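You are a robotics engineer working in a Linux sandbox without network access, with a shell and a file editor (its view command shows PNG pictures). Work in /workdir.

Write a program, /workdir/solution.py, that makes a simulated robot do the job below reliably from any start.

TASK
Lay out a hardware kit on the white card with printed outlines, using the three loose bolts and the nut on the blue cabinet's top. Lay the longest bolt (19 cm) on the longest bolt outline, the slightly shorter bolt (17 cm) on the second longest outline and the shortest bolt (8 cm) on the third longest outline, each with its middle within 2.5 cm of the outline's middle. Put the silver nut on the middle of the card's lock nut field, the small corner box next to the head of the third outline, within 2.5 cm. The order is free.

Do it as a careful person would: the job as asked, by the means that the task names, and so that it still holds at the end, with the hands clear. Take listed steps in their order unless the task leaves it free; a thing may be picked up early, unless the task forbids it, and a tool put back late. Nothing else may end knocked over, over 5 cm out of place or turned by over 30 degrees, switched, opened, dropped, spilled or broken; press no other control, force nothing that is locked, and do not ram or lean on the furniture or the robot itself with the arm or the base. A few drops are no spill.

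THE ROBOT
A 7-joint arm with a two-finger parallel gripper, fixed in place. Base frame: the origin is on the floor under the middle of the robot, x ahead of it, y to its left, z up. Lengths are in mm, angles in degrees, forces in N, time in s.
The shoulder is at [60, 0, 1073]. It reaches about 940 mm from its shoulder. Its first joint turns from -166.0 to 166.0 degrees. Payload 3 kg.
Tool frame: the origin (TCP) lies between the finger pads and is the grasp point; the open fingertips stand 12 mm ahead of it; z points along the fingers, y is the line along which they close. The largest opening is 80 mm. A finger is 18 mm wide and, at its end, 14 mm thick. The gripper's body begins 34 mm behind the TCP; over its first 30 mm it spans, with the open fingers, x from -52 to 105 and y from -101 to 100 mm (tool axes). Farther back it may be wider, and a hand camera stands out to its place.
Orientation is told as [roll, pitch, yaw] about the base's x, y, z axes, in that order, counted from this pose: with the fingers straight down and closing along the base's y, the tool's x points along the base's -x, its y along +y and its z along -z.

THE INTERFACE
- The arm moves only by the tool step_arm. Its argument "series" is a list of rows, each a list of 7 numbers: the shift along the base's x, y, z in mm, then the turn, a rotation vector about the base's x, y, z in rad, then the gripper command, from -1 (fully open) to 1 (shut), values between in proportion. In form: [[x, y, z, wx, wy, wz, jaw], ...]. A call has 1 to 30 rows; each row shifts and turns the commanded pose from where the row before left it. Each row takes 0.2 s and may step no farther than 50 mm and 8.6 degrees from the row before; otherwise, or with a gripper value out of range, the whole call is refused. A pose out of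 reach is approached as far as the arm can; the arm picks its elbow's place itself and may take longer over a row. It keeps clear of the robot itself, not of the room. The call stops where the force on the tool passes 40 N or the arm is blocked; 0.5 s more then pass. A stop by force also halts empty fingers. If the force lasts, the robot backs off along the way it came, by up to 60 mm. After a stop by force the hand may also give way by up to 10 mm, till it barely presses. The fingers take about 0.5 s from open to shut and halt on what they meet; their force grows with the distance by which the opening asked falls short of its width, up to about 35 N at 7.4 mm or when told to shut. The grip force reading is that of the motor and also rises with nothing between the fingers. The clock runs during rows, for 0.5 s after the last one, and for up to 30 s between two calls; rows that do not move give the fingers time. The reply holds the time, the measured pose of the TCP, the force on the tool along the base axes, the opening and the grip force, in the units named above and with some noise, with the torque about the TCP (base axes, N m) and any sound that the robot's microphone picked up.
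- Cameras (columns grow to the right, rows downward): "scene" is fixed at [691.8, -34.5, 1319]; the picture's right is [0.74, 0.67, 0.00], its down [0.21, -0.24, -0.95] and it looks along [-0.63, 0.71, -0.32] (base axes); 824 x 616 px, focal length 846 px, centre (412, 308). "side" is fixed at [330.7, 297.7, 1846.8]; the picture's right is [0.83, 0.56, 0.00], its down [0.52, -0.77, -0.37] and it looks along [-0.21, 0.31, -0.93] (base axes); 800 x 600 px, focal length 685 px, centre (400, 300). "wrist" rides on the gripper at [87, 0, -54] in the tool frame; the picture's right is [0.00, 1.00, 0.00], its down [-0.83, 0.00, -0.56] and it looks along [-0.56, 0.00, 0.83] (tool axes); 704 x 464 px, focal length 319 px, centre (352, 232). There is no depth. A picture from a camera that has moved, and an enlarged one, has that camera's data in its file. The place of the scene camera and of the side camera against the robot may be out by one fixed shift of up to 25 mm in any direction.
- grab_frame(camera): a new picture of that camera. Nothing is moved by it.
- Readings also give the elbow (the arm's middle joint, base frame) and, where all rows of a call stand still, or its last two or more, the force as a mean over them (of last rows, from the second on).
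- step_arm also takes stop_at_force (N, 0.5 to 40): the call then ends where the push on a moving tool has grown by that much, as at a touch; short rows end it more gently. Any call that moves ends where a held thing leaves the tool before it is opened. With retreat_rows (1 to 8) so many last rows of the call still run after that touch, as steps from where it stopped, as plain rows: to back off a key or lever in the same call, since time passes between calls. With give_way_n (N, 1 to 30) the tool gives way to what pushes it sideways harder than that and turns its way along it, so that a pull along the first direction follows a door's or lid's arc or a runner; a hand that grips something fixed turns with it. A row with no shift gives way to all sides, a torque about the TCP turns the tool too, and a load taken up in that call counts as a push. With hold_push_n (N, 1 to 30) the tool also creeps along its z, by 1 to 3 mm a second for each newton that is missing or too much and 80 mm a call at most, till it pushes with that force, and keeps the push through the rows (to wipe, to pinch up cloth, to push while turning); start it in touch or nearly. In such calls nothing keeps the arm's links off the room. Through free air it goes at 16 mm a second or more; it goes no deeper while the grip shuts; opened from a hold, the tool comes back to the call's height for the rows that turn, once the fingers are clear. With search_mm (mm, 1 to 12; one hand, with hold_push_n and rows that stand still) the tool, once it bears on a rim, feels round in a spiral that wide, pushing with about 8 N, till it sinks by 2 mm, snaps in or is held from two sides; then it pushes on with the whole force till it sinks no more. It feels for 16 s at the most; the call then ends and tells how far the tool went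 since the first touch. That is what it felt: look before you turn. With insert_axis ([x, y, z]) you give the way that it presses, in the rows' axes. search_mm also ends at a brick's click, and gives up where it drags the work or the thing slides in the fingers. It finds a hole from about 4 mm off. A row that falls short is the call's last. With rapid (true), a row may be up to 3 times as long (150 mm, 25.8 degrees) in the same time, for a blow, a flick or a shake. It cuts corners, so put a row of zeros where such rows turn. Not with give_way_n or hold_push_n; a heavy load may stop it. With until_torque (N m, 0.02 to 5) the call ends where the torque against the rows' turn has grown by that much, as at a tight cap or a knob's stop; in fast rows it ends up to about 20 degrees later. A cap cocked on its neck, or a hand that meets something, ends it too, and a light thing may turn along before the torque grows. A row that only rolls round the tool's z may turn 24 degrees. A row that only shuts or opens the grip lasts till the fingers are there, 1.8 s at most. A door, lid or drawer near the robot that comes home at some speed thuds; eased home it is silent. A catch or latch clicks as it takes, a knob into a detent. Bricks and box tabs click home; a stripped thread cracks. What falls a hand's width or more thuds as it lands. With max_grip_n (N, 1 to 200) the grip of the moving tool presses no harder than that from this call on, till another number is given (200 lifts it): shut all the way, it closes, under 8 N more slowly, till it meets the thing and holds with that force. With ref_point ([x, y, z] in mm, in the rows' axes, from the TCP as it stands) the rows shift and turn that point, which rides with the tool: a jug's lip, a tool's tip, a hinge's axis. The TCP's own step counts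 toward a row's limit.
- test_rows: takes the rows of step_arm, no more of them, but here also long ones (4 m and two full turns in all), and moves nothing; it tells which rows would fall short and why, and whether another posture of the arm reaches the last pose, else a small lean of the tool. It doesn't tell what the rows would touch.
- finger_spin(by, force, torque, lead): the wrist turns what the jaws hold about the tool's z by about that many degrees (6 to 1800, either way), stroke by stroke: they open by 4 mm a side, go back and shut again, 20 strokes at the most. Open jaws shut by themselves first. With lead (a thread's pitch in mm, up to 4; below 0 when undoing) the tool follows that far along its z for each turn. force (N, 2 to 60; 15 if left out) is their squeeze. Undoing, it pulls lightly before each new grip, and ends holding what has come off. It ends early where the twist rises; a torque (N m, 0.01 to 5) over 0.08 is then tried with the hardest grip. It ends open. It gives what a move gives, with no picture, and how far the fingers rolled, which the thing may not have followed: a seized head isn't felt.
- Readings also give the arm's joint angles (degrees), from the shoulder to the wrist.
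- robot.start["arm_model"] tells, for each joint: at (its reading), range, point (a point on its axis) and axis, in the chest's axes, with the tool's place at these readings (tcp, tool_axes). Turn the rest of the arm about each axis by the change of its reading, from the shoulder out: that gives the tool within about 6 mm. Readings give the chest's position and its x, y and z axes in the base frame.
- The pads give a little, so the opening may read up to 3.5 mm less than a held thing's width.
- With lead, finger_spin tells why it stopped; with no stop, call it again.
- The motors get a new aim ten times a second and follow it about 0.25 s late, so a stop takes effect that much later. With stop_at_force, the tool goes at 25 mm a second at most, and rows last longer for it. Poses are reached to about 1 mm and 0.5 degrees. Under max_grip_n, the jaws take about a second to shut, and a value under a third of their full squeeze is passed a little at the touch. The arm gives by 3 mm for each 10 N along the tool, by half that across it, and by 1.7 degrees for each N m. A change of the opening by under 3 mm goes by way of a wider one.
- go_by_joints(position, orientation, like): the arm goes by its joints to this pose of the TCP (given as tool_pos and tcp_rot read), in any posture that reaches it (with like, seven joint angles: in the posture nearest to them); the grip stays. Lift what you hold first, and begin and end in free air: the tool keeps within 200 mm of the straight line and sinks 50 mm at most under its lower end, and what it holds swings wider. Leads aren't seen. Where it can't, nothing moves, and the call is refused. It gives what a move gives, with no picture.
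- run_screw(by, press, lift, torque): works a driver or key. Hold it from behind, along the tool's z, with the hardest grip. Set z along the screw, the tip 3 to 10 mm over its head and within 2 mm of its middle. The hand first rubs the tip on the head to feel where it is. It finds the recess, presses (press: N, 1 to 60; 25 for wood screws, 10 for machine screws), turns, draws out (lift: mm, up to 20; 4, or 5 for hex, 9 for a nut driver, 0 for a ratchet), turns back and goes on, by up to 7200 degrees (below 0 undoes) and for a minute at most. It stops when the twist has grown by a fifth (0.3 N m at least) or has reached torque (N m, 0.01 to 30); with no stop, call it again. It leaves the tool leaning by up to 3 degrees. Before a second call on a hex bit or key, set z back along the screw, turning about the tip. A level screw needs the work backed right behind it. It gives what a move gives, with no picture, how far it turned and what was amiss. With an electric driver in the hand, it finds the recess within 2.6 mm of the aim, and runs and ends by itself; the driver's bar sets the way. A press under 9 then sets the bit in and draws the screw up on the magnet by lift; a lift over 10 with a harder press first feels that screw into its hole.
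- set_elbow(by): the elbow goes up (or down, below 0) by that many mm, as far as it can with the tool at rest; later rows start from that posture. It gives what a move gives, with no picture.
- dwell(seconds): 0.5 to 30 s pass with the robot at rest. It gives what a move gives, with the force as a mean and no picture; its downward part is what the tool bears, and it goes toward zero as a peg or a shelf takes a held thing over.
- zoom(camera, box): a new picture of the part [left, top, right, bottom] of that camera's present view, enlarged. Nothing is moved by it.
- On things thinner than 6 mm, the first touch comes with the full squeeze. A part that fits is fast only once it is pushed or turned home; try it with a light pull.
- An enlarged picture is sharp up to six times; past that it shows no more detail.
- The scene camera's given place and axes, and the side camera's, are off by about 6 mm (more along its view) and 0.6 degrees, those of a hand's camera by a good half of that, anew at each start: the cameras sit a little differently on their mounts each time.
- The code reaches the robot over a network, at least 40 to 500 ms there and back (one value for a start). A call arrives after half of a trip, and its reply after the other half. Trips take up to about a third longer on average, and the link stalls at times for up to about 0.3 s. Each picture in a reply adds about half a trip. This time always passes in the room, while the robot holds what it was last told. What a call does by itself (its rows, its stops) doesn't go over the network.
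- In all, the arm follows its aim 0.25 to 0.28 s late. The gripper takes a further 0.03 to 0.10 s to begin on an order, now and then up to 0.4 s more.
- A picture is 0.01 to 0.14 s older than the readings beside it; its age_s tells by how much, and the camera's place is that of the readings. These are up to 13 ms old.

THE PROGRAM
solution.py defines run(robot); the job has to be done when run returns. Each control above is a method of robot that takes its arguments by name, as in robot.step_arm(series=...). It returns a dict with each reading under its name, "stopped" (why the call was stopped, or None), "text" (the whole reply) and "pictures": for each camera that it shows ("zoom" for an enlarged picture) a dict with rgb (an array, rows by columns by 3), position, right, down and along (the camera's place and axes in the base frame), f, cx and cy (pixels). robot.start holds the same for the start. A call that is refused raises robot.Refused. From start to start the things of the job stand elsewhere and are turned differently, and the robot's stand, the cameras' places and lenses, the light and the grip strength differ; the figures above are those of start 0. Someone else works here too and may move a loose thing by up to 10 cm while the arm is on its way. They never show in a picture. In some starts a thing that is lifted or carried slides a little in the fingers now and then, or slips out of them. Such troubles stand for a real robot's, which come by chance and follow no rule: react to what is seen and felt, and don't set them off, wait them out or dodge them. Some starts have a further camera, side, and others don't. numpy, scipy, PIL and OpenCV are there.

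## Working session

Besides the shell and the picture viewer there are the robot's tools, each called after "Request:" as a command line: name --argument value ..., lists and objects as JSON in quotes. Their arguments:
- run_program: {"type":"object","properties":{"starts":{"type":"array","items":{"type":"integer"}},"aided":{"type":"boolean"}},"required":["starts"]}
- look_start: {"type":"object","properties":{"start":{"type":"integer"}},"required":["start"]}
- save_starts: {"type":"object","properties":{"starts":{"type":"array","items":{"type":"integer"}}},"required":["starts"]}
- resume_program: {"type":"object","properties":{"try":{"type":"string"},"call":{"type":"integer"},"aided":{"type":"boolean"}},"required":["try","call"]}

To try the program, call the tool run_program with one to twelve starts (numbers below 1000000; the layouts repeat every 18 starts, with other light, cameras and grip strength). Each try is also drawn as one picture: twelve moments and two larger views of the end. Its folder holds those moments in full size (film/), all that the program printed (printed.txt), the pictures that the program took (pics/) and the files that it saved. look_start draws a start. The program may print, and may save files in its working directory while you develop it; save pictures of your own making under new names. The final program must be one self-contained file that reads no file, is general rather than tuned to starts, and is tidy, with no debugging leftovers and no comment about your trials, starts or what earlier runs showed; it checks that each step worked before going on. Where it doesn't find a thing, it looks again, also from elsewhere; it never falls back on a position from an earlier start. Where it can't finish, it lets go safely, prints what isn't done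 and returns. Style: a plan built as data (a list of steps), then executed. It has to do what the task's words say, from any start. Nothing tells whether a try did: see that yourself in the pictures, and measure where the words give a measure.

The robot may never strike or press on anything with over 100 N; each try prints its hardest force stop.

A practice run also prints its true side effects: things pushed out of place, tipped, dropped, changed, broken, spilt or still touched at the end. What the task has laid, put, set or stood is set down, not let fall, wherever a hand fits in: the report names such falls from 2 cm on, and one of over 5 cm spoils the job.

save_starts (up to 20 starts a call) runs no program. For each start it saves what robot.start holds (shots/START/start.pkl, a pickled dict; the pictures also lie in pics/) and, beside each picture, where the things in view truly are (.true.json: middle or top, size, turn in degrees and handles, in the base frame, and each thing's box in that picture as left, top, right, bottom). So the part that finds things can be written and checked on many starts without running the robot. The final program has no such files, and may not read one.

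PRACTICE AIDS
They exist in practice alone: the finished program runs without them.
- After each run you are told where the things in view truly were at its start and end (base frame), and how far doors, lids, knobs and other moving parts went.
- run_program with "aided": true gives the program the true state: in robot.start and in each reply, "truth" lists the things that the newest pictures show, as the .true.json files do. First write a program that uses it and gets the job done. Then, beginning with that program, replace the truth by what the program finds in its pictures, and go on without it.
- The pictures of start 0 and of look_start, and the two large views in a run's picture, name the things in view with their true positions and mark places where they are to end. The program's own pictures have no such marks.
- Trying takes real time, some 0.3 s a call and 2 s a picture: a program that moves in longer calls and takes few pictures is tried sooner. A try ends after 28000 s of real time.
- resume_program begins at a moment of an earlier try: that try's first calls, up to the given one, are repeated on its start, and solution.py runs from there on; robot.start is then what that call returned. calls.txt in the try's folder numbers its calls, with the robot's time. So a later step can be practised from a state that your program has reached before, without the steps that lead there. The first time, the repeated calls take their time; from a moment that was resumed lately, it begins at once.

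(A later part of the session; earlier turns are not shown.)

```bash
cd /workdir && cat src/30_parts.py src/40_plan.py
```

```text
# ---------------------------------------------------------------- the parts

@dataclass(frozen=True, eq=False)
class Lying:
    """A part at rest: its middle, and the bearing from its tip to its head."""
    part: Part
    xy: np.ndarray
    angle: float = 0.0

    def along(self, offset):
        return self.xy + np.multiply.outer(offset, heading(self.angle))

    def distance(self, points):
        """Level distance from points to its outline."""
        local = Frame(self.xy, self.angle, 0.0).local(points)
        part = self.part
        if not part.is_bolt:
            return np.linalg.norm(local, axis=-1) - part.head / 2
        head = box_distance(local - [(part.length - HEAD_LENGTH) / 2, 0], [HEAD_LENGTH / 2, part.head / 2])
        return np.minimum(head, box_distance(local, [part.length / 2, part.shank / 2]))


@dataclass(frozen=True, eq=False)
class Scene:
    """The cabinet's top at the mat's level, the card at its own, and the parts where last seen."""
    top: Frame
    card: Frame
    parts: dict

    def ground(self, points, margin=0.0):
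        on_card = box_distance(self.card.local(points), CARD_HALF) < margin
        return np.where(on_card, self.card.z, self.top.z)

    def axis_height(self, lying, offset=0.0):
        """Height of a part's axis at an offset from its middle: a bolt rests on its head and its tip."""
        part = lying.part
        if not part.is_bolt:
            return float(self.ground(lying.xy)) + part.height / 2
        tip, head = self.ground(lying.along(np.array([-0.47, 0.47]) * part.length))
        ends = [tip + part.shank / 2, head + part.height / 2]
        at = np.interp([0.0, offset], [-part.length / 2, part.length / 2], ends)
        return at[1] + max(0.0, self.ground(lying.xy) + part.shank / 2 - at[0])

    def heights(self, points, margin):
        """Height of the highest thing within a margin of each point."""
        heights = self.ground(points, margin)
        on_rim = box_distance(self.top.local(points), TOP_HALF) > -RIM_WIDTH - margin
        heights = np.where(on_rim, self.top.z + RIM_HEIGHT, heights)
        for part, lying in self.parts.items():
            crown = self.axis_height(lying, part.length / 2) + part.height / 2
            heights = np.where(lying.distance(points) < margin, np.maximum(heights, crown), heights)
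        return heights

    def has_room_for(self, lying):
        """Whether a part could lie there without touching the rim or another part."""
        part = lying.part
        axis = lying.along(np.linspace(-0.5, 0.5, 30) * (part.length - part.shank))
        return self.without(part).heights(axis, part.shank / 2 + 1).max() <= self.card.z

    def goal(self, part):
        return Lying(part, self.card.world(part.field), self.card.angle + 180)

    def with_part(self, lying):
        return replace(self, parts={**self.parts, lying.part: lying})

    def without(self, part):
        return replace(self, parts={p: lying for p, lying in self.parts.items() if p != part})


@dataclass(frozen=True, eq=False)
class Evidence:
    """A view as a plan of the top, one pixel to the mm: 1 where it shows a bolt or the nut, -1 where not."""
    camera: np.ndarray
    seen: np.ndarray
    bolt: np.ndarray
    nut: np.ndarray

    def of(self, part):
        return self.bolt if part.is_bolt else self.nut


def weigh(view, scene):
    """Bolts are greener and the nut is bluer than the grey mat and card; bolts also have thin highlights."""
    top = scene.top
    rgb, seen = view.from_above(blurred(view.rgb, 0.7), replace(top, z=top.z + PLAN_HEIGHT), TOP_HALF, 1.0)
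    cells = grid(TOP_HALF, 1.0)
    slopes = (cells - top.local(view.position)) / (view.position[2] - top.z - PLAN_HEIGHT)
    seen &= np.linalg.norm(slopes, axis=-1) < 1.6
    within_rim = np.maximum(*(box_distance(cells + slopes * drop, TOP_HALF)
                              for drop in (PLAN_HEIGHT, PLAN_HEIGHT - RIM_HEIGHT))) < -RIM_WIDTH - 2
    on_card = scene.ground(top.world(cells + slopes * (PLAN_HEIGHT - CARD_THICKNESS))) > top.z

    light = np.log(blurred(rgb, 0.6) + 8)
    tints = np.diff(light, axis=2) - CARD_TINT * on_card[..., None]
    neutral = seen & within_rim & (rgb[..., 1] < 245)
    if neutral.sum() > 500:
        tints -= np.median(tints[neutral], axis=0)
    green, blue = np.moveaxis(tints, -1, 0)
    bluer = blue - 0.4 * green
    unlined = cv2.morphologyEx(np.ascontiguousarray(light[..., 1]), cv2.MORPH_CLOSE, disc(5))
    shine = np.minimum(light[..., 1], unlined) - cv2.morphologyEx(unlined, cv2.MORPH_OPEN, disc(17))

    bolt = np.maximum((green - 0.07 + 0.02 * on_card) / 0.03, np.where(within_rim, (shine - 0.55) / 0.15, -1))
    bolt = np.minimum(bolt, np.where(within_rim, (0.045 - bluer) / 0.015, (0.27 - green - blue) / 0.04))
    nut = np.minimum((blue - 0.06 + 0.02 * on_card) / 0.03, (bluer - np.where(within_rim, 0.015, 0.06)) / 0.02)
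    return Evidence(view.position, seen, np.clip(bolt, -1, 1), np.clip(nut, -1, 1))


def silhouette(lying, points, slopes):
    """Distance from the part's outline of rays through points at its axis's level, with these slopes."""
    part, frame = lying.part, Frame(lying.xy, lying.angle, 0.0)
    local, slopes = frame.local(points), slopes @ frame.axes.T
    if not part.is_bolt:
        rise = (local * slopes).sum(axis=1) / ((slopes ** 2).sum(axis=1) + 1e-9)
        rise = np.clip(rise, -part.height / 2, part.height / 4)
        return np.linalg.norm(local - slopes * rise[:, None], axis=1) - (part.shank + part.head) / 4
    stretch = 1 + slopes[:, 1] ** 2
    across = np.abs(local[:, 1]) / np.sqrt(stretch)
    along = local[:, 0] - slopes[:, 0] * slopes[:, 1] * local[:, 1] / stretch

    def cylinder(middle, length, radius):
        chord = np.sqrt(np.maximum(radius ** 2 - across ** 2, 0) / stretch)
        return np.maximum(across - radius, np.abs(along - middle) - length / 2 - np.abs(slopes[:, 0]) * chord)

    return np.minimum(cylinder(0, part.length, part.shank / 2),
                      cylinder((part.length - HEAD_LENGTH) / 2, HEAD_LENGTH, (part.height + part.head) / 4))


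@dataclass(frozen=True, eq=False)
class Match:
    lying: Lying
    score: float        # evidence inside its outline, in square mm
    fill: float         # mean evidence in what is seen of its outline
    seen: float         # share in sight of its outline with a margin round it
    lead: float = np.inf    # of its score over any other way to name the bolts in sight

    @property
    def sure(self):
        return self.seen > 0.95 and self.lead > 50


def fit_part(guess, evidence, scene, slide, others=()):
    """The part's place near a guess at which its outline best covers the evidence.

    What the other bolts account for counts neither for it nor against it.
    """
    part, frame = guess.part, Frame(guess.xy, guess.angle, 0.0)
    cells = scene.top.world(grid(TOP_HALF, 1.0))
    patch = box_distance(frame.local(cells), [part.length / 2 + slide + 16, 24]) < 0
    cells, seen = cells[patch], [item.seen[patch] for item in evidence]
    sightings = np.sum(seen, axis=0)
    if sightings.sum() == 0:
        return Match(guess, 0.0, 0.0, 0.0)
    level = scene.top.z + PLAN_HEIGHT
    slopes = np.concatenate([(cells[mask] - item.camera[:2]) / (item.camera[2] - level)
                             for item, mask in zip(evidence, seen)])
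    points = np.concatenate([cells[mask] for mask in seen]) - slopes * (scene.axis_height(guess) - level)
    values = np.concatenate([item.of(part)[patch][mask] for item, mask in zip(evidence, seen)])
    shares = np.concatenate([1.0 / sightings[mask] for mask in seen])
    for other in others:
        shares[(other.distance(points) < 2) & (values > 0)] = 0
    slopes = np.concatenate([(patch[seen] - item.view.position[:2]) / (item.view.position[2] - z)
                             for item, (_, seen) in zip(evidence, samples)])

    def placed(q):
        return Lying(part, frame.world(q[:2]), guess.angle + np.degrees(q[2] / part.length) * part.is_bolt)

    def cover(q):
        return np.clip(0.5 - silhouette(placed(q), points, slopes) / 2, 0, 1) * shares

    def cost(q):
        return 0.05 * (q @ q) - cover(q) @ values

    first = min((np.array([shift, 0.0, 0.0]) for shift in np.arange(-slide, slide + 1, 4)), key=cost)
    simplex = np.vstack([first, first + 2.5 * np.eye(3)])
    q = minimize(cost, first, method="Nelder-Mead", options=dict(initial_simplex=simplex, xatol=0.15, fatol=1)).x
    lying, covered = placed(q), cover(q)
    near = lying.distance(cells) < 9
    score = float(covered @ values)
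    return Match(lying, score, score / (covered.sum() + 1), (sightings[near] > 0).sum() / max(near.sum(), 1))


def mean_plan(evidence, part):
    return sum(item.of(part) * item.seen for item in evidence) / np.maximum(sum(1.0 * item.seen for item in evidence), 1)


def find_rods(plan, top):
    """Each straight run of bolt pixels in a plan of the top, as a headless bolt of that length."""
    plan, cells = blurred(plan, 1.0)[::2, ::2], grid(TOP_HALF, 1.0)[::2, ::2]
    angles, offsets = np.arange(0, 180, 4.0), np.arange(-200, 201, 2.0)
    bars = [box_distance(Frame(np.zeros(2), angle, 0.0).local(grid([32, 32], 2.0)), [29, 4]) < 0 for angle in angles]
    strip, middle = np.stack(np.meshgrid(offsets, [-3, 0, 3]), axis=-1), len(offsets) // 2
    rods = []
    while len(rods) < 4:
        responses = np.array([correlate(plan, bar / bar.sum()) for bar in bars])
        direction, *peak = np.unravel_index(responses.argmax(), responses.shape)
        if responses.max() < 0.3:
            break
        runs = []
        for turn, shift in product(np.arange(-8, 8.1, 1), (-3, 0, 3)):
            angle = angles[direction] + turn
            line = Frame(cells[tuple(peak)] + shift * heading(angle + 90), angle, 0.0)
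            index = np.moveaxis((line.world(strip) - cells[0, 0])[..., ::-1] / 2, -1, 0)
            total = np.cumsum(ndimage.map_coordinates(plan, index, order=1, cval=-1).mean(axis=0) - 0.02)
            first, last = total[:middle].argmin(), middle + total[middle:].argmax()
            runs.append((total[last] - total[first], line, offsets[first], offsets[last]))
        _, line, first, last = max(runs, key=lambda run: run[0])
        rod = Lying(replace(LONGEST, length=last - first, head=LONGEST.shank),
                    top.world(line.world([(first + last) / 2 + 1, 0])), top.angle + line.angle)
        plan[rod.distance(top.world(cells)) < 5] = -0.3
        rods.append(rod)
    return rods


def find_bolts(evidence, scene):
    """Names the rods in sight so that the bolts' outlines cover the most evidence."""
    rods = find_rods(mean_plan(evidence, LONGEST), scene.top)
    bolts = [part for part in PARTS if part.is_bolt]
    fits = {}
    for (index, rod), part in product(enumerate(rods), bolts):
        slide = 6 + abs(rod.part.length - part.length) / 2
        others = [other for other in rods if other is not rod]
        match = max((fit_part(Lying(part, rod.xy, rod.angle + turn), evidence, scene, slide, others)
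                     for turn in (0, 180)), key=lambda match: match.score)
        if match.fill > MIN_FILL and match.score > 250:
            fits[part, index] = match
    namings = []
    for choice in product([None, *range(len(rods))], repeat=len(bolts)):
        pairs = {(part, index) for part, index in zip(bolts, choice) if index is not None}
        if pairs <= fits.keys() and len({index for _, index in pairs}) == len(pairs):
            namings.append((sum(fits[pair].score for pair in pairs), pairs))
    best, pairs = max(namings, key=lambda naming: naming[0])
    return {pair[0]: replace(fits[pair], lead=best - max(total for total, other in namings if pair not in other))
            for pair in pairs}


def find_nut(evidence, scene):
    spots = correlate(np.maximum(mean_plan(evidence, NUT), -0.3), disc(21))
    peak = np.unravel_index(spots.argmax(), spots.shape)
    match = fit_part(Lying(NUT, scene.top.world(grid(TOP_HALF, 1.0)[peak])), evidence, scene, 0)
    return {NUT: match} if match.fill > MIN_FILL and match.score > 80 else {}


def find_parts(evidence, scene):
    """A match for each part that the views show, wholly or in part."""
    return {**find_bolts(evidence, scene), **find_nut(evidence, scene)}


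# ---------------------------------------------------------------- planning the hand's poses

@dataclass(frozen=True, eq=False)
class Pose:
    """A pose of the TCP. Pitch below zero leans the hand to its camera's side; yaw doesn't wrap."""
    position: np.ndarray
    yaw: float
    pitch: float = 0.0
    roll: float = 0.0

    @cached_property
    def rotation(self):
        turn = Rotation.from_euler("xyz", [self.roll, self.pitch, self.yaw], degrees=True)
        return turn.as_matrix() @ np.diag([-1.0, 1.0, -1.0])

    @property
    def numbers(self):
        return np.array([*self.position, self.yaw, self.pitch, self.roll])

    def points(self, in_tool):
        return self.position + np.asarray(in_tool, float) @ self.rotation.T

    def at(self, z):
        return replace(self, position=at_height(self.position[:2], z))

    def shifted(self, by):
        return replace(self, position=self.position + by)

    def backed_off(self, distance):
        return self.shifted(-distance * self.rotation[:, 2])

    @property
    def twist(self):
        return self.yaw - bearing(self.position - SHOULDER)

    @cached_property
    def wrist(self):
        """The wrist's middle: behind the hand, and off its axis towards the shoulder."""
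        axis, flange = self.rotation[:, 2], self.points([0, 0, -207])
        inwards = SHOULDER - flange - axis * ((SHOULDER - flange) @ axis)
        return flange + 88 * inwards / np.linalg.norm(inwards)

    @property
    def stretch(self):
        return np.linalg.norm(self.wrist - SHOULDER)

    @property
    def reachable(self):
        return WRIST_RANGE[0] < self.stretch < WRIST_RANGE[1] and TWIST_RANGE[0] < self.twist < TWIST_RANGE[1]

    def room(self, top):
        """Distance of the hand and the wrist from the wall and the cupboard."""
        farthest = np.maximum(top.local(self.points(HAND)).max(axis=0), top.local(self.wrist) + 105)
        return float(([WALL_X, CUPBOARD_Y] - farthest).min())


def unwound(yaw, xy):
    """The yaw, plus whole turns, that lies nearest to the middle of the wrist's range at a place."""
    middle = bearing(xy - SHOULDER[:2]) + np.mean(TWIST_RANGE)
    return middle + wrapped(yaw - middle)


def fingertips(opening):
    across = opening / 2 + np.linspace(0, FINGER_THICKNESS, 3)
    return np.array(list(product(np.linspace(-0.5, 0.5, 3) * FINGER_WIDTH, [*across, *-across], [FINGER_REACH])))


def headroom(pose, in_tool, scene, margin):
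    """How far these points of the hand stand over the things under them."""
    points = pose.points(in_tool)
    return float((points[:, 2] - scene.heights(points[:, :2], margin)).min())


def awkwardness(pose, scene):
    """A cost for a pose near the walls or the arm's limits; infinite where the hand doesn't fit."""
    room = pose.room(scene.top)
    if not pose.reachable or room < MIN_ROOM or headroom(pose, HAND, scene, 8) < 4:
        return np.inf
    spare_twist = min(pose.twist - TWIST_RANGE[0], TWIST_RANGE[1] - pose.twist)
    return (0.6 * max(0, 16 - room) + 0.2 * max(0, pose.stretch - 685) + 0.2 * max(0, 15 - spare_twist)
            + 0.1 * abs(pose.pitch) + 0.2 * abs(pose.roll))


@dataclass(frozen=True, eq=False)
class Grasp:
    lying: Lying
    pose: Pose
    opening: float
    bite: float         # depth of the fingertips past the part's axis


def release_pose(grasp, goal, scene):
    """The cost and the pose at which the grasped part would rest at the goal."""
    lying = grasp.lying
    turns = [goal.angle - lying.angle] if lying.part.is_bolt else np.arange(0, 360, 15.0)
    rise = scene.axis_height(goal) - scene.axis_height(lying)
    others = scene.without(lying.part)
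    options = [(np.inf, None)]
    for turn in turns:
        xy = Frame(goal.xy, turn, 0.0).world(grasp.pose.position[:2] - lying.xy)
        pose = replace(grasp.pose, position=at_height(xy, grasp.pose.position[2] + rise),
                       yaw=unwound(grasp.pose.yaw + turn, xy))
        if headroom(pose, fingertips(grasp.opening), others, 3) > -CARD_THICKNESS - 1:
            options.append((awkwardness(pose, others) + 0.01 * abs(pose.yaw - grasp.pose.yaw), pose))
    return min(options, key=lambda option: option[0])


def grasp_options(lying, scene, rolls, plays):
    """Each way to get the fingers round a part from above, with its cost."""
    part, others = lying.part, scene.without(lying.part)
    if part.is_bolt:
        yaws, balance = lying.angle + np.array([0, 180]), 0.035 * part.length
        offsets, across = balance + np.array([0, 8, -8, 16, -16, 24, -24]) * np.sqrt(part.length / 81), part.shank
    else:
        yaws, balance = scene.top.angle + np.arange(0, 360, 15), 0.0
        offsets, across = [0.0], part.head
    for yaw, offset, pitch, roll in product(yaws, offsets, (0, -8, -15, -22, 8, 15), rolls):
        grip = at_height(lying.along(offset), scene.axis_height(lying, offset))
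        at_axis = Pose(grip, unwound(yaw, grip[:2]), pitch, roll).backed_off(FINGER_REACH)
        if not at_axis.reachable or at_axis.room(scene.top) < MIN_ROOM:
            continue
        for play in plays:
            tips = fingertips(across + 2 * play)
            bite = 4 + (headroom(at_axis.backed_off(-4), tips, others, 3) - 0.5) / -at_axis.rotation[2, 2]
            if bite < MIN_BITE:
                continue
            pose = at_axis.backed_off(-bite)
            cost = (awkwardness(pose, scene) + 2.0 * max(0, 5 - bite) + 0.15 * abs(offset - balance)
                    + 1.0 * (max(plays) - play) + 0.004 * abs(pose.twist))
            if np.isfinite(cost):
                yield cost, Grasp(lying, pose, across + 2 * play, bite)


def plan_grasp(lying, scene, rolls=(0, 3, -3, 6, -6, 9, -9), plays=(7.0, 4.5)):
    """The best grasp with which the part can also be laid on its outline; None if there is none."""
    goal = scene.goal(lying.part)
    best, best_cost = None, np.inf
    for cost, grasp in sorted(grasp_options(lying, scene, rolls, plays), key=lambda option: option[0]):
        if cost > best_cost:
            break
        cost += release_pose(grasp, goal, scene)[0]
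        if cost < best_cost:
            best, best_cost = grasp, cost
    return best


@dataclass(frozen=True, eq=False)
class Nudge:
    """A push with the side of the fingertips that brings a part out from the rim or the walls."""
    pose: Pose
    opening: float
    shift: np.ndarray


def pusher_poses(lying, direction, opening, scene):
    """Each way to stand the fingertips behind a part, on the rim if need be, with its cost."""
    part, others = lying.part, scene.without(lying.part)
    radius, axis = (part.shank if part.is_bolt else part.head) / 2, scene.axis_height(lying)
    for side, lean in product((1, -1), (0, 8, 15, 22)):
        yaw = unwound(direction + (180 if side > 0 else 0), lying.xy)
        gap = 3.5 + 8 * np.tan(np.radians(lean))
        edge = Pose(at_height(lying.xy - (radius + gap) * heading(direction), axis), yaw, -side * lean)
        pose = replace(edge, position=edge.points([-side * FINGER_WIDTH / 2, 0, -FINGER_REACH]))
        rise = max(0.5 - headroom(pose, fingertips(opening), others, 1), scene.card.z + 1.5 - axis)
        if rise < 0.62 * part.shank / 2:
            pose = pose.shifted([0, 0, rise])
            yield awkwardness(pose, scene) + max(0, rise), pose, gap


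def plan_nudge(lying, scene):
    """The shortest push after which the part can be grasped; None if there is none."""
    part = lying.part
    directions = lying.angle + np.array([90, -90]) if part.is_bolt else scene.top.angle + np.arange(0, 360, 45)
    opening = 20.0 if part.is_bolt else 0.0
    pushers = {direction: min(pusher_poses(lying, direction, opening, scene), default=(np.inf,),
                              key=lambda option: option[0]) for direction in directions}
    open_ways = sorted((d for d in directions if np.isfinite(pushers[d][0])), key=lambda d: pushers[d][0])
    for distance in range(10, 90, 5):
        for direction in list(open_ways):
            moved = replace(lying, xy=lying.xy + distance * heading(direction))
            if not scene.has_room_for(moved):
                open_ways.remove(direction)
            elif plan_grasp(moved, scene.with_part(moved), rolls=[0], plays=[7.0]):
                _, pose, gap = pushers[direction]
                return Nudge(pose, opening, at_height((gap + distance + 3) * heading(direction), 0.0))
    return None


def pulled_in(pose, top):
    """The pose, shifted to where the hand and a bolt in it can turn all round."""
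    xy = top.world(np.minimum(top.local(pose.position), [WALL_X - 150, CUPBOARD_Y - 150])) - SHOULDER[:2]
    xy *= np.clip(np.linalg.norm(xy), 370, 680) / np.linalg.norm(xy)
    return replace(pose, position=at_height(SHOULDER[:2] + xy, pose.position[2]))


def viewpoint(xy, yaw, height, top):
    """A pose from which the hand's camera looks steeply down on a place."""
    xy = xy - (0.5 * height - 70) * heading(yaw)
    return pulled_in(Pose(at_height(xy, top.z + height), unwound(yaw, xy), 6.0), top)
```

```bash
cd /workdir && cat src/50_arm.py src/60_job.py dev_tail.py build.sh util.py t_plan.py t_card.py
```

```text
# ---------------------------------------------------------------- the arm

class Trouble(Exception):
    """A step didn't work out."""


class Arm:
    """Straight moves between poses, the grip, and pictures from the hand."""

    def __init__(self, robot):
        self.robot = robot
        self.reading = robot.start
        self.opening = min(self.width, FULL_OPENING)
        self.aim = self.pose

    @property
    def width(self):
        return self.reading["gripper_width"]

    @property
    def pose(self):
        """The measured pose, its yaw unwound by the last joint's angle."""
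        position = np.array(self.reading["tool_pos"], float)
        roll, pitch, yaw = self.reading["tcp_rot"]
        near = bearing(position - SHOULDER) - self.reading["joint angles"][6]
        return Pose(position, near + wrapped(yaw - near), pitch, roll)

    @staticmethod
    def rows(start, goal, step, turn):
        change = goal.numbers - start.numbers
        count = int(np.ceil(max(np.linalg.norm(change[:3]) / step, np.abs(change[3:]).sum() / turn) - 0.01))
        way = [Pose(q[:3], *q[3:]) for q in np.linspace(start.numbers, goal.numbers, count + 1)]
        return [[*(b.position - a.position), *Rotation.from_matrix(b.rotation @ a.rotation.T).as_rotvec()]
                for a, b in zip(way, way[1:])]

    def send(self, rows, **options):
        """Runs the rows; False where they were cut short."""
        jaw = 1 - 2 * self.opening / FULL_OPENING
        series = [[float(value) for value in (*row, jaw)] for row in rows]
        for first in range(0, len(series), 30):
            try:
                self.reading = self.robot.step_arm(series=series[first:first + 30], **options)
            except self.robot.Refused as refusal:
                self.aim = self.pose
                raise Trouble(f"a move was refused ({refusal})") from refusal
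            if self.reading["stopped"] or "out of reach" in self.reading["text"]:
                self.aim = self.pose
                return False
        return True

    def move(self, *way, step=40.0, turn=8.0):
        rows = [row for a, b in zip((self.aim, *way), way) for row in self.rows(a, b, step, turn)]
        if self.send(rows + [STILL]):
            self.aim = way[-1]
        elif self.reading["stopped"] or np.abs(self.pose.numbers - way[-1].numbers).max() > 4:
            raise Trouble(f"the arm was held up ({self.reading['stopped'] or 'out of reach'})")

    def trim(self):
        """Takes up what the measured pose falls short of the aim."""
        aim, self.aim = self.aim, self.pose
        self.move(aim)

    def feel(self, goal, force, step, quick=0.0):
        """Goes to the goal or to a touch, the first so many mm in longer steps; True at a touch."""
        start = self.aim
        length = np.linalg.norm(goal.position - start.position)
        near = start.shifted((goal.position - start.position) * np.clip(quick / max(length, 1e-6), 0, 1))
        if self.send(self.rows(start, near, 3.5, 8) + self.rows(near, goal, step, 8) + [STILL], stop_at_force=force):
            self.aim = goal
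            return False
        return True

    def grip(self, opening):
        self.opening = opening
        self.send([STILL] * 3)

    def look(self, held=None):
        """A picture from the hand's camera, with the fingers and what they hold as its blinds."""
        hand = self.pose
        blinds = [hand.points(list(product((-11.5, 11.5), side * (self.width / 2 + np.array(across)), along)))
                  for side, (across, along) in product((-1, 1), FINGER_BLINDS)]
        if held:
            level = replace(hand, position=hand.points([0, 0, 7]), pitch=0.0, roll=0.0)
            reach = held.length / 2 + 30 if held.is_bolt else 14
            blinds.append(level.points(list(product((-reach, min(reach, 110)), (-14, 14), (-11, 14)))))
        picture = self.robot.grab_frame(camera="wrist")["pictures"]["wrist"]
        return replace(View.of(picture), blinds=tuple(blinds))


# ---------------------------------------------------------------- the job

class Job:
    """What is known of the scene, and the actions from which the plan's steps are made."""

    def __init__(self, robot):
        self.robot = robot
        self.arm = Arm(robot)
        self.mount = np.zeros(6)    # the hand camera's mounting error
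        self.scene = None
        self.held = None            # the grasp on the part in the hand
        self.misses = {}            # how far each part lay from its outline's middle when last checked

    # ---- moving and looking

    def travel(self, goal, top=None):
        """Goes to a pose; the hand turns only where it is clear of the walls."""
        top, start = top or self.scene.top, self.arm.aim
        way = [goal]
        if np.abs(goal.numbers - start.numbers)[3:].sum() > 3:
            way = [pulled_in(start, top), pulled_in(goal, top), goal]
        pace = dict(step=25.0, turn=6.0) if self.held else {}
        self.arm.move(*way, **pace)

    def observe(self):
        """Brings the scene up to date from where the hand is. Gives the card, if seen, and the parts' matches."""
        held = self.held and self.held.lying.part
        view = self.arm.look(held).remounted(self.mount)
        card = follow_card(view, self.scene.card)
        if card:
            self.scene = replace(self.scene, card=card)
        evidence = [weigh(view, self.scene)]
        matches = find_parts(evidence, self.scene)
        matches.pop(held, None)
        for part, lying in self.scene.parts.items():
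            if part not in matches or not matches[part].sure:
                match = fit_part(lying, evidence, self.scene, 0)
                if match.seen > 0.4 and match.fill > MIN_FILL:
                    matches[part] = replace(match, lead=0.0)
                    self.scene = self.scene.with_part(match.lying)
                elif match.seen > 0.4:
                    self.scene = self.scene.without(part)
        for match in matches.values():
            if match.sure:
                self.scene = self.scene.with_part(match.lying)
        return card, matches

    def look_at(self, xy, turn=0.0, height=220.0):
        self.arm.opening = FULL_OPENING
        self.travel(viewpoint(xy, self.scene.top.angle + turn, height, self.scene.top))
        return self.observe()

    def search(self, part):
        """Looks over the top, from two directions, until the part is seen whole."""
        top = self.scene.top
        spots = [(top.world(xy), turn) for turn in (0, 90) for xy in product((70, -90), (0, 200, -200))]
        hints = 3
        while spots:
            match = self.look_at(*spots.pop(0))[1].get(part)
            if match and match.sure:
                return
            if match and hints:
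                hints -= 1
                spots.insert(0, (match.lying.xy, 90 * (hints % 2)))
        raise Trouble(f"the {part.name} isn't to be seen on the cabinet's top")

    # ---- the survey

    def sight_card(self):
        """The card, roughly, from any camera; failing that, from new pictures with the hand elsewhere."""
        cameras = list(self.robot.start["pictures"])
        for swing in (None, 0, 45, 90, -45):
            if swing is not None:
                self.arm.move(Pose(SHOULDER + at_height(330 * heading(swing), 250.0), swing))
            for camera in cameras:
                view = View.of(self.robot.grab_frame(camera=camera)["pictures"][camera])
                card = spot_card(view)
                if card and print_match(view, card) > MIN_PRINT_MATCH:
                    return card
        raise Trouble("the card isn't to be seen")

    def survey(self):
        """Finds the card, the top and the parts, and calibrates the hand's camera on the card."""
        arm = self.arm
        card = self.sight_card()
        outwards = bearing(card.xy - SHOULDER[:2])
        arm.opening = FULL_OPENING
        arm.move(arm.aim.at(max(arm.aim.position[2], card.z + 200)),
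                 Pose(at_height(card.xy - 90 * heading(outwards), card.z + 310), outwards, 5.0))
        views = [arm.look()]
        cards = [spot_card(views[0])]
        top = cards[0] and spot_top(views, cards[0])
        if not top:
            raise Trouble("the card and the cabinet's rim aren't to be seen from above")
        poses = [Pose(at_height(top.world([-100, y]), top.z + 280), top.angle, 5.0) for y in (150, -150)]
        for turn, pitch, back, height in ((-70, 18, 20, 250), (100, -10, 110, 220)):
            xy = cards[0].xy - back * heading(top.angle + turn) - 40 * heading(top.angle)
            poses.append(Pose(at_height(xy, top.z + height), top.angle + turn, pitch))
        for pose in poses:
            self.travel(pulled_in(replace(pose, yaw=unwound(pose.yaw, pose.position[:2])), top), top)
            views.append(arm.look())
            cards.append(spot_card(views[-1]))
        sightings = [(view, card) for view, card in zip(views, cards) if card]
        mount, card, misfit = calibrate(*zip(*sightings))
        if len(sightings) < 4 or misfit > 0.7:
            raise Trouble("the views of the card don't agree")
        views = [view.remounted(mount) for view in views]
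        top, support = fit_top(views, replace(top, z=card.z - CARD_THICKNESS))
        if support < 120:
            raise Trouble("too little of the cabinet's rim was seen")
        scene = Scene(top, card, {})
        matches = find_parts([weigh(view, scene) for view in views], scene)
        self.mount = mount
        self.scene = replace(scene, parts={part: match.lying for part, match in matches.items() if match.sure})

    # ---- handling

    def approach(self, part):
        """Brings the hand over the part, looking anew till it lies where the plan for it assumes."""
        plan = None
        for _ in range(6):
            if part not in self.scene.parts:
                self.search(part)
                plan = None
            lying, earlier = self.scene.parts[part], plan
            if not self.scene.has_room_for(self.scene.goal(part)):
                raise Trouble(f"something lies on the outline of the {part.name}")
            plan = plan_grasp(lying, self.scene) or plan_nudge(lying, self.scene)
            if plan is None:
                self.scene = self.scene.without(part)
                raise Trouble(f"the hand has no room at the {part.name}")
            hover = plan.pose.backed_off(HOVER)
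            if earlier and np.linalg.norm(lying.xy - seen_at) < 8:
                self.arm.opening = plan.opening
                self.travel(hover)
                return plan
            seen_at = lying.xy
            self.arm.opening = FULL_OPENING
            self.travel(hover)
            if part not in self.observe()[1]:
                self.look_at(lying.xy)
                plan = None
        raise Trouble(f"the {part.name} isn't where it was seen")

    def lower(self, pose, beyond):
        """Brings the empty fingers down to a pose and a little beyond, or to a touch."""
        arm = self.arm
        arm.move(pose.backed_off(20), step=12.0)
        arm.trim()
        return arm.feel(pose.backed_off(-beyond), 2.5, 1.0, quick=10.0)

    def nudge(self, part, nudge):
        arm = self.arm
        self.lower(nudge.pose, 1.0)
        if arm.pose.position[2] < nudge.pose.position[2] + 5:
            arm.feel(arm.aim.shifted(nudge.shift), 12.0, 3.0)
            arm.move(arm.aim.shifted(-3 * nudge.shift / np.linalg.norm(nudge.shift)))
        arm.move(arm.aim.backed_off(HOVER), step=20.0)
        lying = self.scene.parts[part]
        self.scene = self.scene.without(part)
        self.look_at(lying.xy + nudge.shift[:2])

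    def pick(self, grasp):
        arm, part = self.arm, grasp.lying.part
        if self.lower(grasp.pose, 3.0):
            arm.move(arm.aim.backed_off(0.5))
        self.scene = self.scene.without(part)
        if arm.pose.position[2] > grasp.pose.position[2] + grasp.bite - 0.5:
            raise Trouble(f"the fingers met something above the {part.name}")
        arm.grip(0.0)
        if not 0.4 * part.shank < arm.width < part.head + 3:
            arm.grip(grasp.opening)
            raise Trouble(f"the fingers didn't close on the {part.name} (opening {arm.width:.1f} mm)")
        self.held = replace(grasp, pose=grasp.pose.at(arm.pose.position[2]))
        arm.move(arm.aim.shifted([0, 0, CARRY]), step=10.0)
        self.check_hold()

    def check_hold(self):
        part = self.held.lying.part
        if self.arm.width < 0.4 * part.shank:
            raise Trouble(f"the {part.name} slipped out of the fingers")

    def carry_to_outline(self):
        """Carries the held part over its outline, following the card; gives the pose that sets it down."""
        part = self.held.lying.part
        checked = None
        for _ in range(4):
            goal = self.scene.goal(part)
            cost, pose = release_pose(self.held, goal, self.scene)
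            if not np.isfinite(cost) or not self.scene.has_room_for(goal):
                raise Trouble(f"there is no room on the outline of the {part.name}")
            self.travel(pose.shifted([0, 0, CARRY - CARD_THICKNESS]))
            self.check_hold()
            if checked is not None and np.linalg.norm(goal.xy - checked) < 8:
                return pose
            checked = goal.xy
            if not self.observe()[0]:
                raise Trouble("the card isn't where it was seen")
        raise Trouble("the card keeps moving")

    def set_down(self, pose):
        """Lowers the held part until it rests, then opens the fingers and lifts them clear."""
        arm, grasp = self.arm, self.held
        arm.move(pose.shifted([0, 0, 22]), step=10.0)
        arm.trim()
        below = pose.shifted([0, 0, -CARD_THICKNESS - 3])
        arm.feel(below, 4.0, 1.0, quick=12.0)
        self.check_hold()
        if arm.pose.position[2] > pose.position[2] + 2.5:
            arm.feel(below, 14.0, 1.0)      # a bolt that has tipped in the fingers comes level
            self.check_hold()
        if arm.pose.position[2] > pose.position[2] + 7:
            raise Trouble(f"something is under the {grasp.lying.part.name}")
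        arm.grip(grasp.opening)
        self.held = None
        arm.move(arm.aim.backed_off(HOVER), step=15.0)

    def recover(self):
        """Gets the hand empty and clear; what it still holds is set down on the nearest free place."""
        arm = self.arm
        if self.held and arm.width < 0.4 * self.held.lying.part.shank:
            self.held = None
        if self.held:
            grasp, scene = self.held, self.scene
            arm.move(arm.aim.at(grasp.pose.position[2] + CARRY), step=10.0)
            angle = grasp.lying.angle + arm.aim.yaw - grasp.pose.yaw
            places = sorted(scene.top.world(grid(TOP_HALF - 60, 20.0)).reshape(-1, 2),
                            key=lambda xy: np.linalg.norm(xy - arm.aim.position[:2]))
            for goal in (Lying(grasp.lying.part, xy, angle) for xy in places):
                if scene.ground(goal.along(np.linspace(-0.5, 0.5, 9) * goal.part.length), 30).max() > scene.top.z:
                    continue
                cost, pose = release_pose(grasp, goal, scene)
                if cost < 5 and scene.has_room_for(goal):
                    self.travel(pose.shifted([0, 0, CARRY]))
                    self.set_down(pose)
                    self.scene = scene.with_part(goal)
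                    break
        elif self.scene and arm.aim.position[2] < self.scene.top.z + FINGER_REACH + HOVER:
            arm.move(arm.aim.backed_off(HOVER), step=15.0)

    # ---- the steps

    def check(self):
        """Looks at the card from above, and notes how far each part lies from its outline's middle."""
        for turn, height in ((0, 220), (0, 280), (60, 250), (-50, 250)):
            card, matches = self.look_at(self.scene.card.xy, turn, height)
            unclear = [part for part, match in matches.items()
                       if not match.sure and self.scene.ground(match.lying.xy) > self.scene.top.z]
            if card and not unclear:
                break
        else:
            if not card:
                raise Trouble("the card isn't to be seen")
        self.misses = {part: misplacement(match.lying, self.scene.goal(part))
                       for part, match in matches.items() if match.sure}

    def is_laid(self, part, within=ON_TARGET):
        return self.misses.get(part, np.inf) < within

    def lay(self, part):
        """Takes a part to its outline, first nudging it clear if the hand has no room at it."""
        if self.is_laid(part):
            return
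        self.misses.pop(part, None)
        for _ in range(5):
            plan = self.approach(part)
            if isinstance(plan, Grasp):
                break
            self.nudge(part, plan)
        else:
            raise Trouble(f"the {part.name} can't be nudged clear")
        self.pick(plan)
        self.set_down(self.carry_to_outline())
        self.check()
        if not self.is_laid(part):
            raise Trouble(f"the {part.name} doesn't lie on its outline")

    def inspect(self):
        """The last look, with the hand clear; gives the parts that have to be laid again."""
        self.check()
        return [part for part in PARTS if not self.is_laid(part)]


def misplacement(lying, goal):
    """Distance of a part's middle from its goal or, if more, of a bolt's ends from the outline's axis."""
    askew = abs(np.sin(np.radians(lying.angle - goal.angle))) * lying.part.length / 2 * lying.part.is_bolt
    return max(float(np.linalg.norm(lying.xy - goal.xy)), askew)


@dataclass(frozen=True)
class Step:
    action: str             # a method of Job
    part: Part = None
    tries: int = 3

    def __str__(self):
        return f"{self.action} {self.part.name}" if self.part else self.action


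PLAN = [Step("survey"), *(Step("lay", part, tries=7) for part in PARTS), Step("inspect")]


def execute(job, plan):
    """Works through the steps. A part that gives trouble is tried again after the others."""
    steps = list(plan)
    while steps:
        step = steps.pop(0)
        try:
            left = getattr(job, step.action)(*([step.part] if step.part else []))
            if left and step.tries > 1:
                steps += [*(Step("lay", part) for part in left), replace(step, tries=step.tries - 1)]
        except Trouble as trouble:
            print(f"{step}: {trouble}")
            for _ in range(3):
                try:
                    job.recover()
                    break
                except Trouble as further:
                    print(f"recover: {further}")
            if step.tries > 1:
                steps.insert(len(steps) - 1 if step.part else 0, replace(step, tries=step.tries - 1))
            elif job.scene is None:
                return


def run(robot):
    job = Job(robot)
    execute(job, PLAN)
    for part in PARTS:
        if job.is_laid(part, TOLERANCE):
            print(f"done: the {part.name} lies on its outline, {job.misses[part]:.0f} mm off")
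        else:
            print(f"NOT DONE: the {part.name} doesn't lie on its outline")


# ======== development only
import pickle, time as _time
_NAMES={LONGEST:'counted extra long bolt',SECOND:'counted long bolt',SHORTEST:'spare medium bolt',NUT:'counted lock nut'}
_log=open('dev.txt','w');_shots=[];_run=run
def _say(*a): print(*a,file=_log,flush=True)
class _Spy:
    def __init__(s,r): s.r=r;s.start=r.start;s.Refused=r.Refused;s.truth=None;s.job=None
    def grab_frame(s,**k):
        f=s.r.grab_frame(**k);s.truth=f.get('truth');s.pic=f['pictures'][k['camera']];return f
    def step_arm(s,**k):
        r=s.r.step_arm(**k)
        _say('    step',r['time'],len(k['series']),k.get('stop_at_force',''),r['tool_pos'],r['tcp_rot'],'w',r['gripper_width'],'F',r['ft_force'],'j7',r['joint angles'][6],(r['stopped'] or '')[:70],*[l for l in r['text'].split('\n') if 'reach' in l or 'sound' in l or 'hear' in l])
        return r
def _wrap(name):
    f=getattr(Job,name)
    def g(s,*a,**k):
        d=[]
        for x in a:
            if isinstance(x,Part):d.append(x.name)
            if isinstance(x,Grasp):d.append(f'{x.pose.numbers.round(1)} open {x.opening} bite {x.bite:.1f} room {x.pose.room(s.scene.top):.0f} stretch {x.pose.stretch:.0f}')
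            if isinstance(x,Nudge):d.append(f'{x.pose.numbers.round(1)} shift {x.shift.round()} room {x.pose.room(s.scene.top):.0f}')
            if isinstance(x,Pose):d.append(f'{x.numbers.round(1)} room {x.room(s.scene.top):.0f}')
        _say(name,*d)
        try: return f(s,*a,**k)
        except Trouble as t:
            _say('  TROUBLE in',name,t);raise
    setattr(Job,name,g)
for _n in ['survey','lay','search','nudge','pick','carry_to_outline','set_down','recover','check','inspect']:_wrap(_n)
_look=Arm.look
def _l(s,held=None):
    v=_look(s,held);j=s.robot.job
    _shots.append(dict(pic=s.robot.pic,blinds=v.blinds,truth=s.robot.truth,held=held and held.name,time=s.reading['time'],mount=j.mount,
        scene=j.scene and dict(top=(j.scene.top.xy,j.scene.top.angle,j.scene.top.z),card=(j.scene.card.xy,j.scene.card.angle,j.scene.card.z),parts={p.name:(l.xy,l.angle) for p,l in j.scene.parts.items()})))
    return v
Arm.look=_l
_obs=Job.observe
def _o(s):
    t0=_time.process_time();card,matches=_obs(s);T={t['name']:t for t in s.robot.truth or []}
    o=f'  obs#{len(_shots)-1} {_time.process_time()-t0:.1f}s card '
    if card:
        t=T.get('next kit card');o+=str((card.xy-t['centre'][:2]).round(1)) if t else str(card.xy.round())
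    for p,m in matches.items():
        t=T.get(_NAMES[p]);o+=f' | {p.name[:4]} '
        if t:
            e=Frame(np.array(t['centre'][:2]),t['yaw'],0).local(m.lying.xy);o+=f"e{e[0]:.1f},{e[1]:.1f},{wrapped(m.lying.angle-t['yaw']-180)*p.is_bolt:.0f}"
        else:o+=f'@{m.lying.xy.round()},{m.lying.angle:.0f}'
        o+=f" f{m.fill:.2f} s{m.seen:.2f}{' SURE' if m.sure else ''}"
    _say(o);return card,matches
Job.observe=_o
_init=Job.__init__
def _i(s,r): _init(s,r);r.job=s
Job.__init__=_i
def run(robot):
    try:_run(_Spy(robot))
    finally: pickle.dump(_shots,open('shots.pkl','wb'))
#!/bin/bash
cd /workdir; cat src/*.py > core.py; if [ -n "$1" ]; then cat core.py $1 > solution.py; else cp core.py solution.py; fi; python3 -c "import solution"
import pickle,json,numpy as np,cv2,glob
def load(s): return pickle.load(open(f'shots/{s}/start.pkl','rb'))
def truth(s):
    T={}
    for f in glob.glob(f'shots/{s}/pics/*.true.json'):
        for t in json.load(open(f))['things']: T[t['name']]=t
    return T
def proj(p,P):
    d=np.asarray(P,float)-p['position']
    z=d@p['along']
    return np.stack([p['cx']+p['f']*(d@p['right'])/z,p['cy']+p['f']*(d@p['down'])/z],-1),z
def ortho(p,c,yaw,w,h,z,res=1.0):
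    # image: x to the right (=-v), y down (=-u)
    a=np.radians(yaw);u=np.array([np.cos(a),np.sin(a),0]);v=np.array([-np.sin(a),np.cos(a),0])
    X,Y=np.meshgrid((np.arange(int(w/res))+.5)*res-w/2,(np.arange(int(h/res))+.5)*res-h/2)
    P=np.array([c[0],c[1],z])-X[...,None]*v-Y[...,None]*u
    q,zz=proj(p,P);q[zz<=0]=-10
    return cv2.remap(p['rgb'],(q[...,0]-.5).astype('f4'),(q[...,1]-.5).astype('f4'),cv2.INTER_LINEAR)
def cabframe(s):
    t=truth(s)['top parts cabinet drawer'];yaw=np.degrees(np.arctan2(-t['axis'][1],-t['axis'][0]));a=np.radians(yaw)
    return np.array(t['centre'][:2]),yaw,np.array([np.cos(a),np.sin(a)]),np.array([-np.sin(a),np.cos(a)])
from core import *
from util import *
import time
NAMES={LONGEST:'counted extra long bolt',SECOND:'counted long bolt',SHORTEST:'spare medium bolt',NUT:'counted lock nut'}
MISSING={1:(465.5,100),2:(465.5,100),8:(515.5,100),14:(515.5,150),15:(566,150),16:(465.5,150)}
def true_scene(s):
    T=truth(s);f=T['next card long bolt field'];yaw=f['yaw']+90
    card=Frame(Frame(np.array(f['top'][:2]),f['yaw'],963).world(-np.array(SECOND.field)),f['yaw'],963.)
    if s in MISSING:
        v=View.of(load(s)['pictures']['side']);c=spot_card(v) or spot_card(View.of(load(s)['pictures']['scene']));t=spot_top([v],c)
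        uv=Frame(np.zeros(2),yaw,0).local(t.xy-c.xy+card.xy)-[101,0];uv=np.array([round((uv[0]-16)/50)*50+16,round(uv[1]/50)*50])
        c=Frame(np.zeros(2),yaw,0).world(uv)
    else:c=cabframe(s)[0]
    top=Frame(c+101.2*heading(yaw),yaw,960.)
    return Scene(top,card,{p:Lying(p,np.array(T[n]['centre'][:2]),T[n]['yaw']+180) for p,n in NAMES.items()})
if __name__=='__main__':
  for s in range(18):
    sc=true_scene(s);o=f'{s:2d}';t=time.time()
    for p in PARTS:
        l=sc.parts[p];g=plan_grasp(l,sc)
        if g:
            c,r=release_pose(g,sc.goal(p),sc)
            o+=f' | y{g.pose.yaw-sc.top.angle:.0f}>{r.yaw-sc.top.angle:.0f} p{g.pose.pitch} r{g.pose.roll} o{g.opening:.0f} b{g.bite:.1f} rm{g.pose.room(sc.top):.0f}'
        else:
            n=plan_nudge(l,sc);o+=f' | NUDGE '+(f'y{n.pose.yaw-sc.top.angle:.0f} p{n.pose.pitch} z{n.pose.position[2]:.1f} d{np.linalg.norm(n.shift):.0f} rm{n.pose.room(sc.top):.0f}' if n else f'NONE {sc.top.local(l.xy)}')
        sc=sc.with_part(sc.goal(p))
    print(o,f'{time.time()-t:.0f}s')
from core import *
from util import *
import time
for s in range(18):
    d=load(s);T=truth(s);f=T['next card long bolt field']
    tc=Frame(np.array(f['top'][:2]),f['yaw'],963);tc=Frame(tc.world(-np.array(SECOND.field)),f['yaw'],963)
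    o=f'{s:2d}'
    for cam in ['scene','side','wrist']:
        v=View.of(d['pictures'][cam]);t=time.time();c=spot_card(v)
        o+=f' | {cam} '+('None' if c is None else f'{(c.xy-tc.xy).round()} {c.z-963:.0f} {wrapped(c.angle-tc.angle):.1f} m{print_match(v,c):.2f} {time.time()-t:.1f}s')
    print(o)
```

```bash
cd /workdir && python3 - <<'E'
s=open('src/30_parts.py').read()
bad='''    slopes = np.concatenate([(patch[seen] - item.view.position[:2]) / (item.view.position[2] - z)
                             for item, (_, seen) in zip(evidence, samples)])
'''
assert bad in s
open('src/30_parts.py','w').write(s.replace(bad,''))
E
./build.sh dev_tail.py; python3 -m pyflakes core.py 2>&1 | head; nproc; python3 t_card.py; cat t_parts.py dev_survey.py
```

```text
python3.13: No module named pyflakes
2
 0 | scene [ -7. -12.] 13 0.5 m0.56 0.6s | side [-3. -9.] 8 -0.0 m0.66 0.4s | wrist [-4.  2.] 4 -0.1 m0.66 0.3s
 1 | scene [  0. -18.] 19 -0.8 m0.60 0.4s | side [-13.  -6.] -1 0.1 m0.71 0.3s | wrist None
 2 | scene [ 2. -5.] 7 -0.1 m0.68 0.4s | side [-8. -5.] 8 -0.1 m0.70 0.5s | wrist [-0. -1.] -3 0.0 m0.65 0.3s
 3 | scene [-13.  -7.] 7 0.2 m0.62 0.4s | side None | wrist [12.  1.] -10 -0.0 m0.17 0.7s
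 4 | scene [26.  9.] 16 -0.8 m0.64 0.4s | side [16.  9.] 7 0.3 m0.65 0.6s | wrist [-2. -0.] 6 0.1 m0.65 0.3s
 5 | scene [-1. 18.] 10 -0.0 m0.65 0.5s | side [-8. 19.] 17 0.2 m0.61 0.5s | wrist [-2. -4.] -1 -0.2 m0.58 0.3s
 6 | scene [12.  5.] 1 -0.1 m0.65 0.6s | side [  9. -15.] -3 0.0 m0.62 0.3s | wrist [2. 1.] -7 -0.1 m0.63 0.3s
 7 | scene [-23.  10.] 19 -0.4 m0.65 0.4s | side [-17.  -6.] 8 0.1 m0.64 0.5s | wrist [ 1. -0.] 0 -0.2 m0.63 0.4s
 8 | scene [  1. -18.] 16 -0.7 m0.62 0.7s | side [12. -2.] 18 0.0 m0.51 0.5s | wrist None
 9 | scene [-7. 10.] 3 -0.7 m0.66 0.5s | side [-3. 13.] 9 0.2 m0.51 0.5s | wrist [-8.  2.] 5 -0.3 m0.60 0.4s
10 | scene [ 9. -5.] 7 -0.2 m0.66 0.5s | side [  6. -11.] 16 0.2 m0.67 0.4s | wrist [-1. -3.] 1 -0.1 m0.59 0.3s
11 | scene [ 6. 19.] 7 0.0 m0.59 0.5s | side None | wrist [-8. -2.] -0 -0.2 m0.62 0.4s
12 | scene [ 14. -13.] 5 0.1 m0.21 0.7s | side [13.  1.] -1 -0.2 m0.64 0.5s | wrist [ 2. -5.] 0 -0.4 m0.63 0.2s
13 | scene [-12.  15.] -1 1.1 m0.60 0.5s | side [-13.   6.] 9 -0.4 m0.56 0.6s | wrist [-2. -1.] -1 -0.0 m0.69 0.3s
14 | scene [-10.  -4.] 25 0.4 m0.59 0.5s | side [-11.   9.] 9 0.4 m0.48 0.5s | wrist None
15 | scene [  2. -17.] 7 -0.1 m0.62 0.5s | side [7. 1.] 5 -0.0 m0.71 0.5s | wrist None
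16 | scene [  5. -12.] 15 0.5 m0.66 0.6s | side [ 17. -10.] 4 -0.5 m0.62 0.6s | wrist None
17 | scene [12.  0.] 9 0.3 m0.63 0.7s | side None | wrist [ 1. -4.] -5 -0.1 m0.53 0.5s
from t_cal import *
NAMES={LONGEST:'counted extra long bolt',SECOND:'counted long bolt',SHORTEST:'spare medium bolt',NUT:'counted lock nut'}
def rep(found,T,dl=0):
    o=''
    for p in PARTS:
        t=T.get(NAMES[p])
        if p not in found: o+=' |   --  ';continue
        m=found[p]
        if t is None: o+=f' | ?? f{m.fill:.2f} s{m.seen:.2f}';continue
        e=Frame(np.array(t['centre'][:2])+dl,t['yaw'],0).local(m.lying.xy)
        o+=f" | {e[0]:.1f},{e[1]:.1f} {wrapped(m.lying.angle-t['yaw']-180)*p.is_bolt:.1f} f{m.fill:.2f} s{m.seen:.2f} {'SURE' if m.sure else ''}{min(m.lead,999):.0f}"
    return o
if __name__=='__main__':
  for s in [0,12,7]:
    D,V=views(f'runs/005_start{s}/survey.pkl')
    cards=[spot_card(v) for v in V]
    m,card,worst=calibrate([V[i] for i in (0,3,4)],[cards[i] for i in (0,3,4)]);print(m.round(2),card)
    V=[v.remounted(m) for v in V]
    top,n=fit_top(V,spot_top(V,card));sc=Scene(top,card,{})
    t=time.time();E=[weigh_pixels(v,sc) for v in V];t1=time.time()
    print(s,'all',rep(find_parts(E,sc),truth(s)),round(t1-t,1),round(time.time()-t1,1))
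    for e in E: print('     ',rep(find_parts([e],sc),truth(s)))
  for s in range(18):
    v=View.of(load(s)['pictures']['wrist']);v.clear[325:]=0;T=truth(s)
    card=spot_card(v)
    if card is None or 'next kit card' not in T: continue
    top,n=fit_top([v],spot_top([v],card));sc=Scene(top,card,{})
    print(s,rep(find_parts([weigh_pixels(v,sc)],sc),T,card.xy-T['next kit card']['centre'][:2]))

import pickle
class Spy:
    def __init__(s,r): s.r=r;s.start=r.start;s.frame=None;s.Refused=r.Refused
    def __getattr__(s,n): return getattr(s.r,n)
    def grab_frame(s,**k): s.frame=s.r.grab_frame(**k);return s.frame
def run(robot):
    robot=Spy(robot);arm=Arm(robot);out=[]
    start=[View.of(p) for p in robot.start['pictures'].values()]
    card=spot_card(View.of(robot.start['pictures']['scene']))
    def snap(tag):
        v=arm.look();out.append(dict(tag=tag,pic=robot.frame['pictures']['wrist'],clear=v.clear>0,truth=robot.frame.get('truth'),pos=arm.reading['tool_pos'],rot=arm.reading['tcp_rot'],w=arm.width));return v
    az=bearing(card.xy-SHOULDER[:2])
    p=Pose(at_height(card.xy-90*heading(az),card.z+310),az,5)
    arm.move(arm.aim.at(max(arm.position[2],card.z+200)),p)
    v=snap('first');card=spot_card(v) or card
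    top=spot_top([v]+start,card)
    print(top)
    for a,b,h,yaw,pitch in [(-100,150,280,0,5),(-100,-150,280,0,5)]:
        arm.move(Pose(at_height(top.world([a,b]),top.z+h),top.angle+yaw,pitch));snap('half')
    for yaw,pitch,back,h in [(-70,18,20,250),(100,-10,110,220)]:
        arm.move(Pose(at_height(card.xy-back*heading(top.angle+yaw)-40*heading(top.angle),top.z+h),top.angle+yaw,pitch));snap('cal')
    pickle.dump(out,open('survey.pkl','wb'))
```

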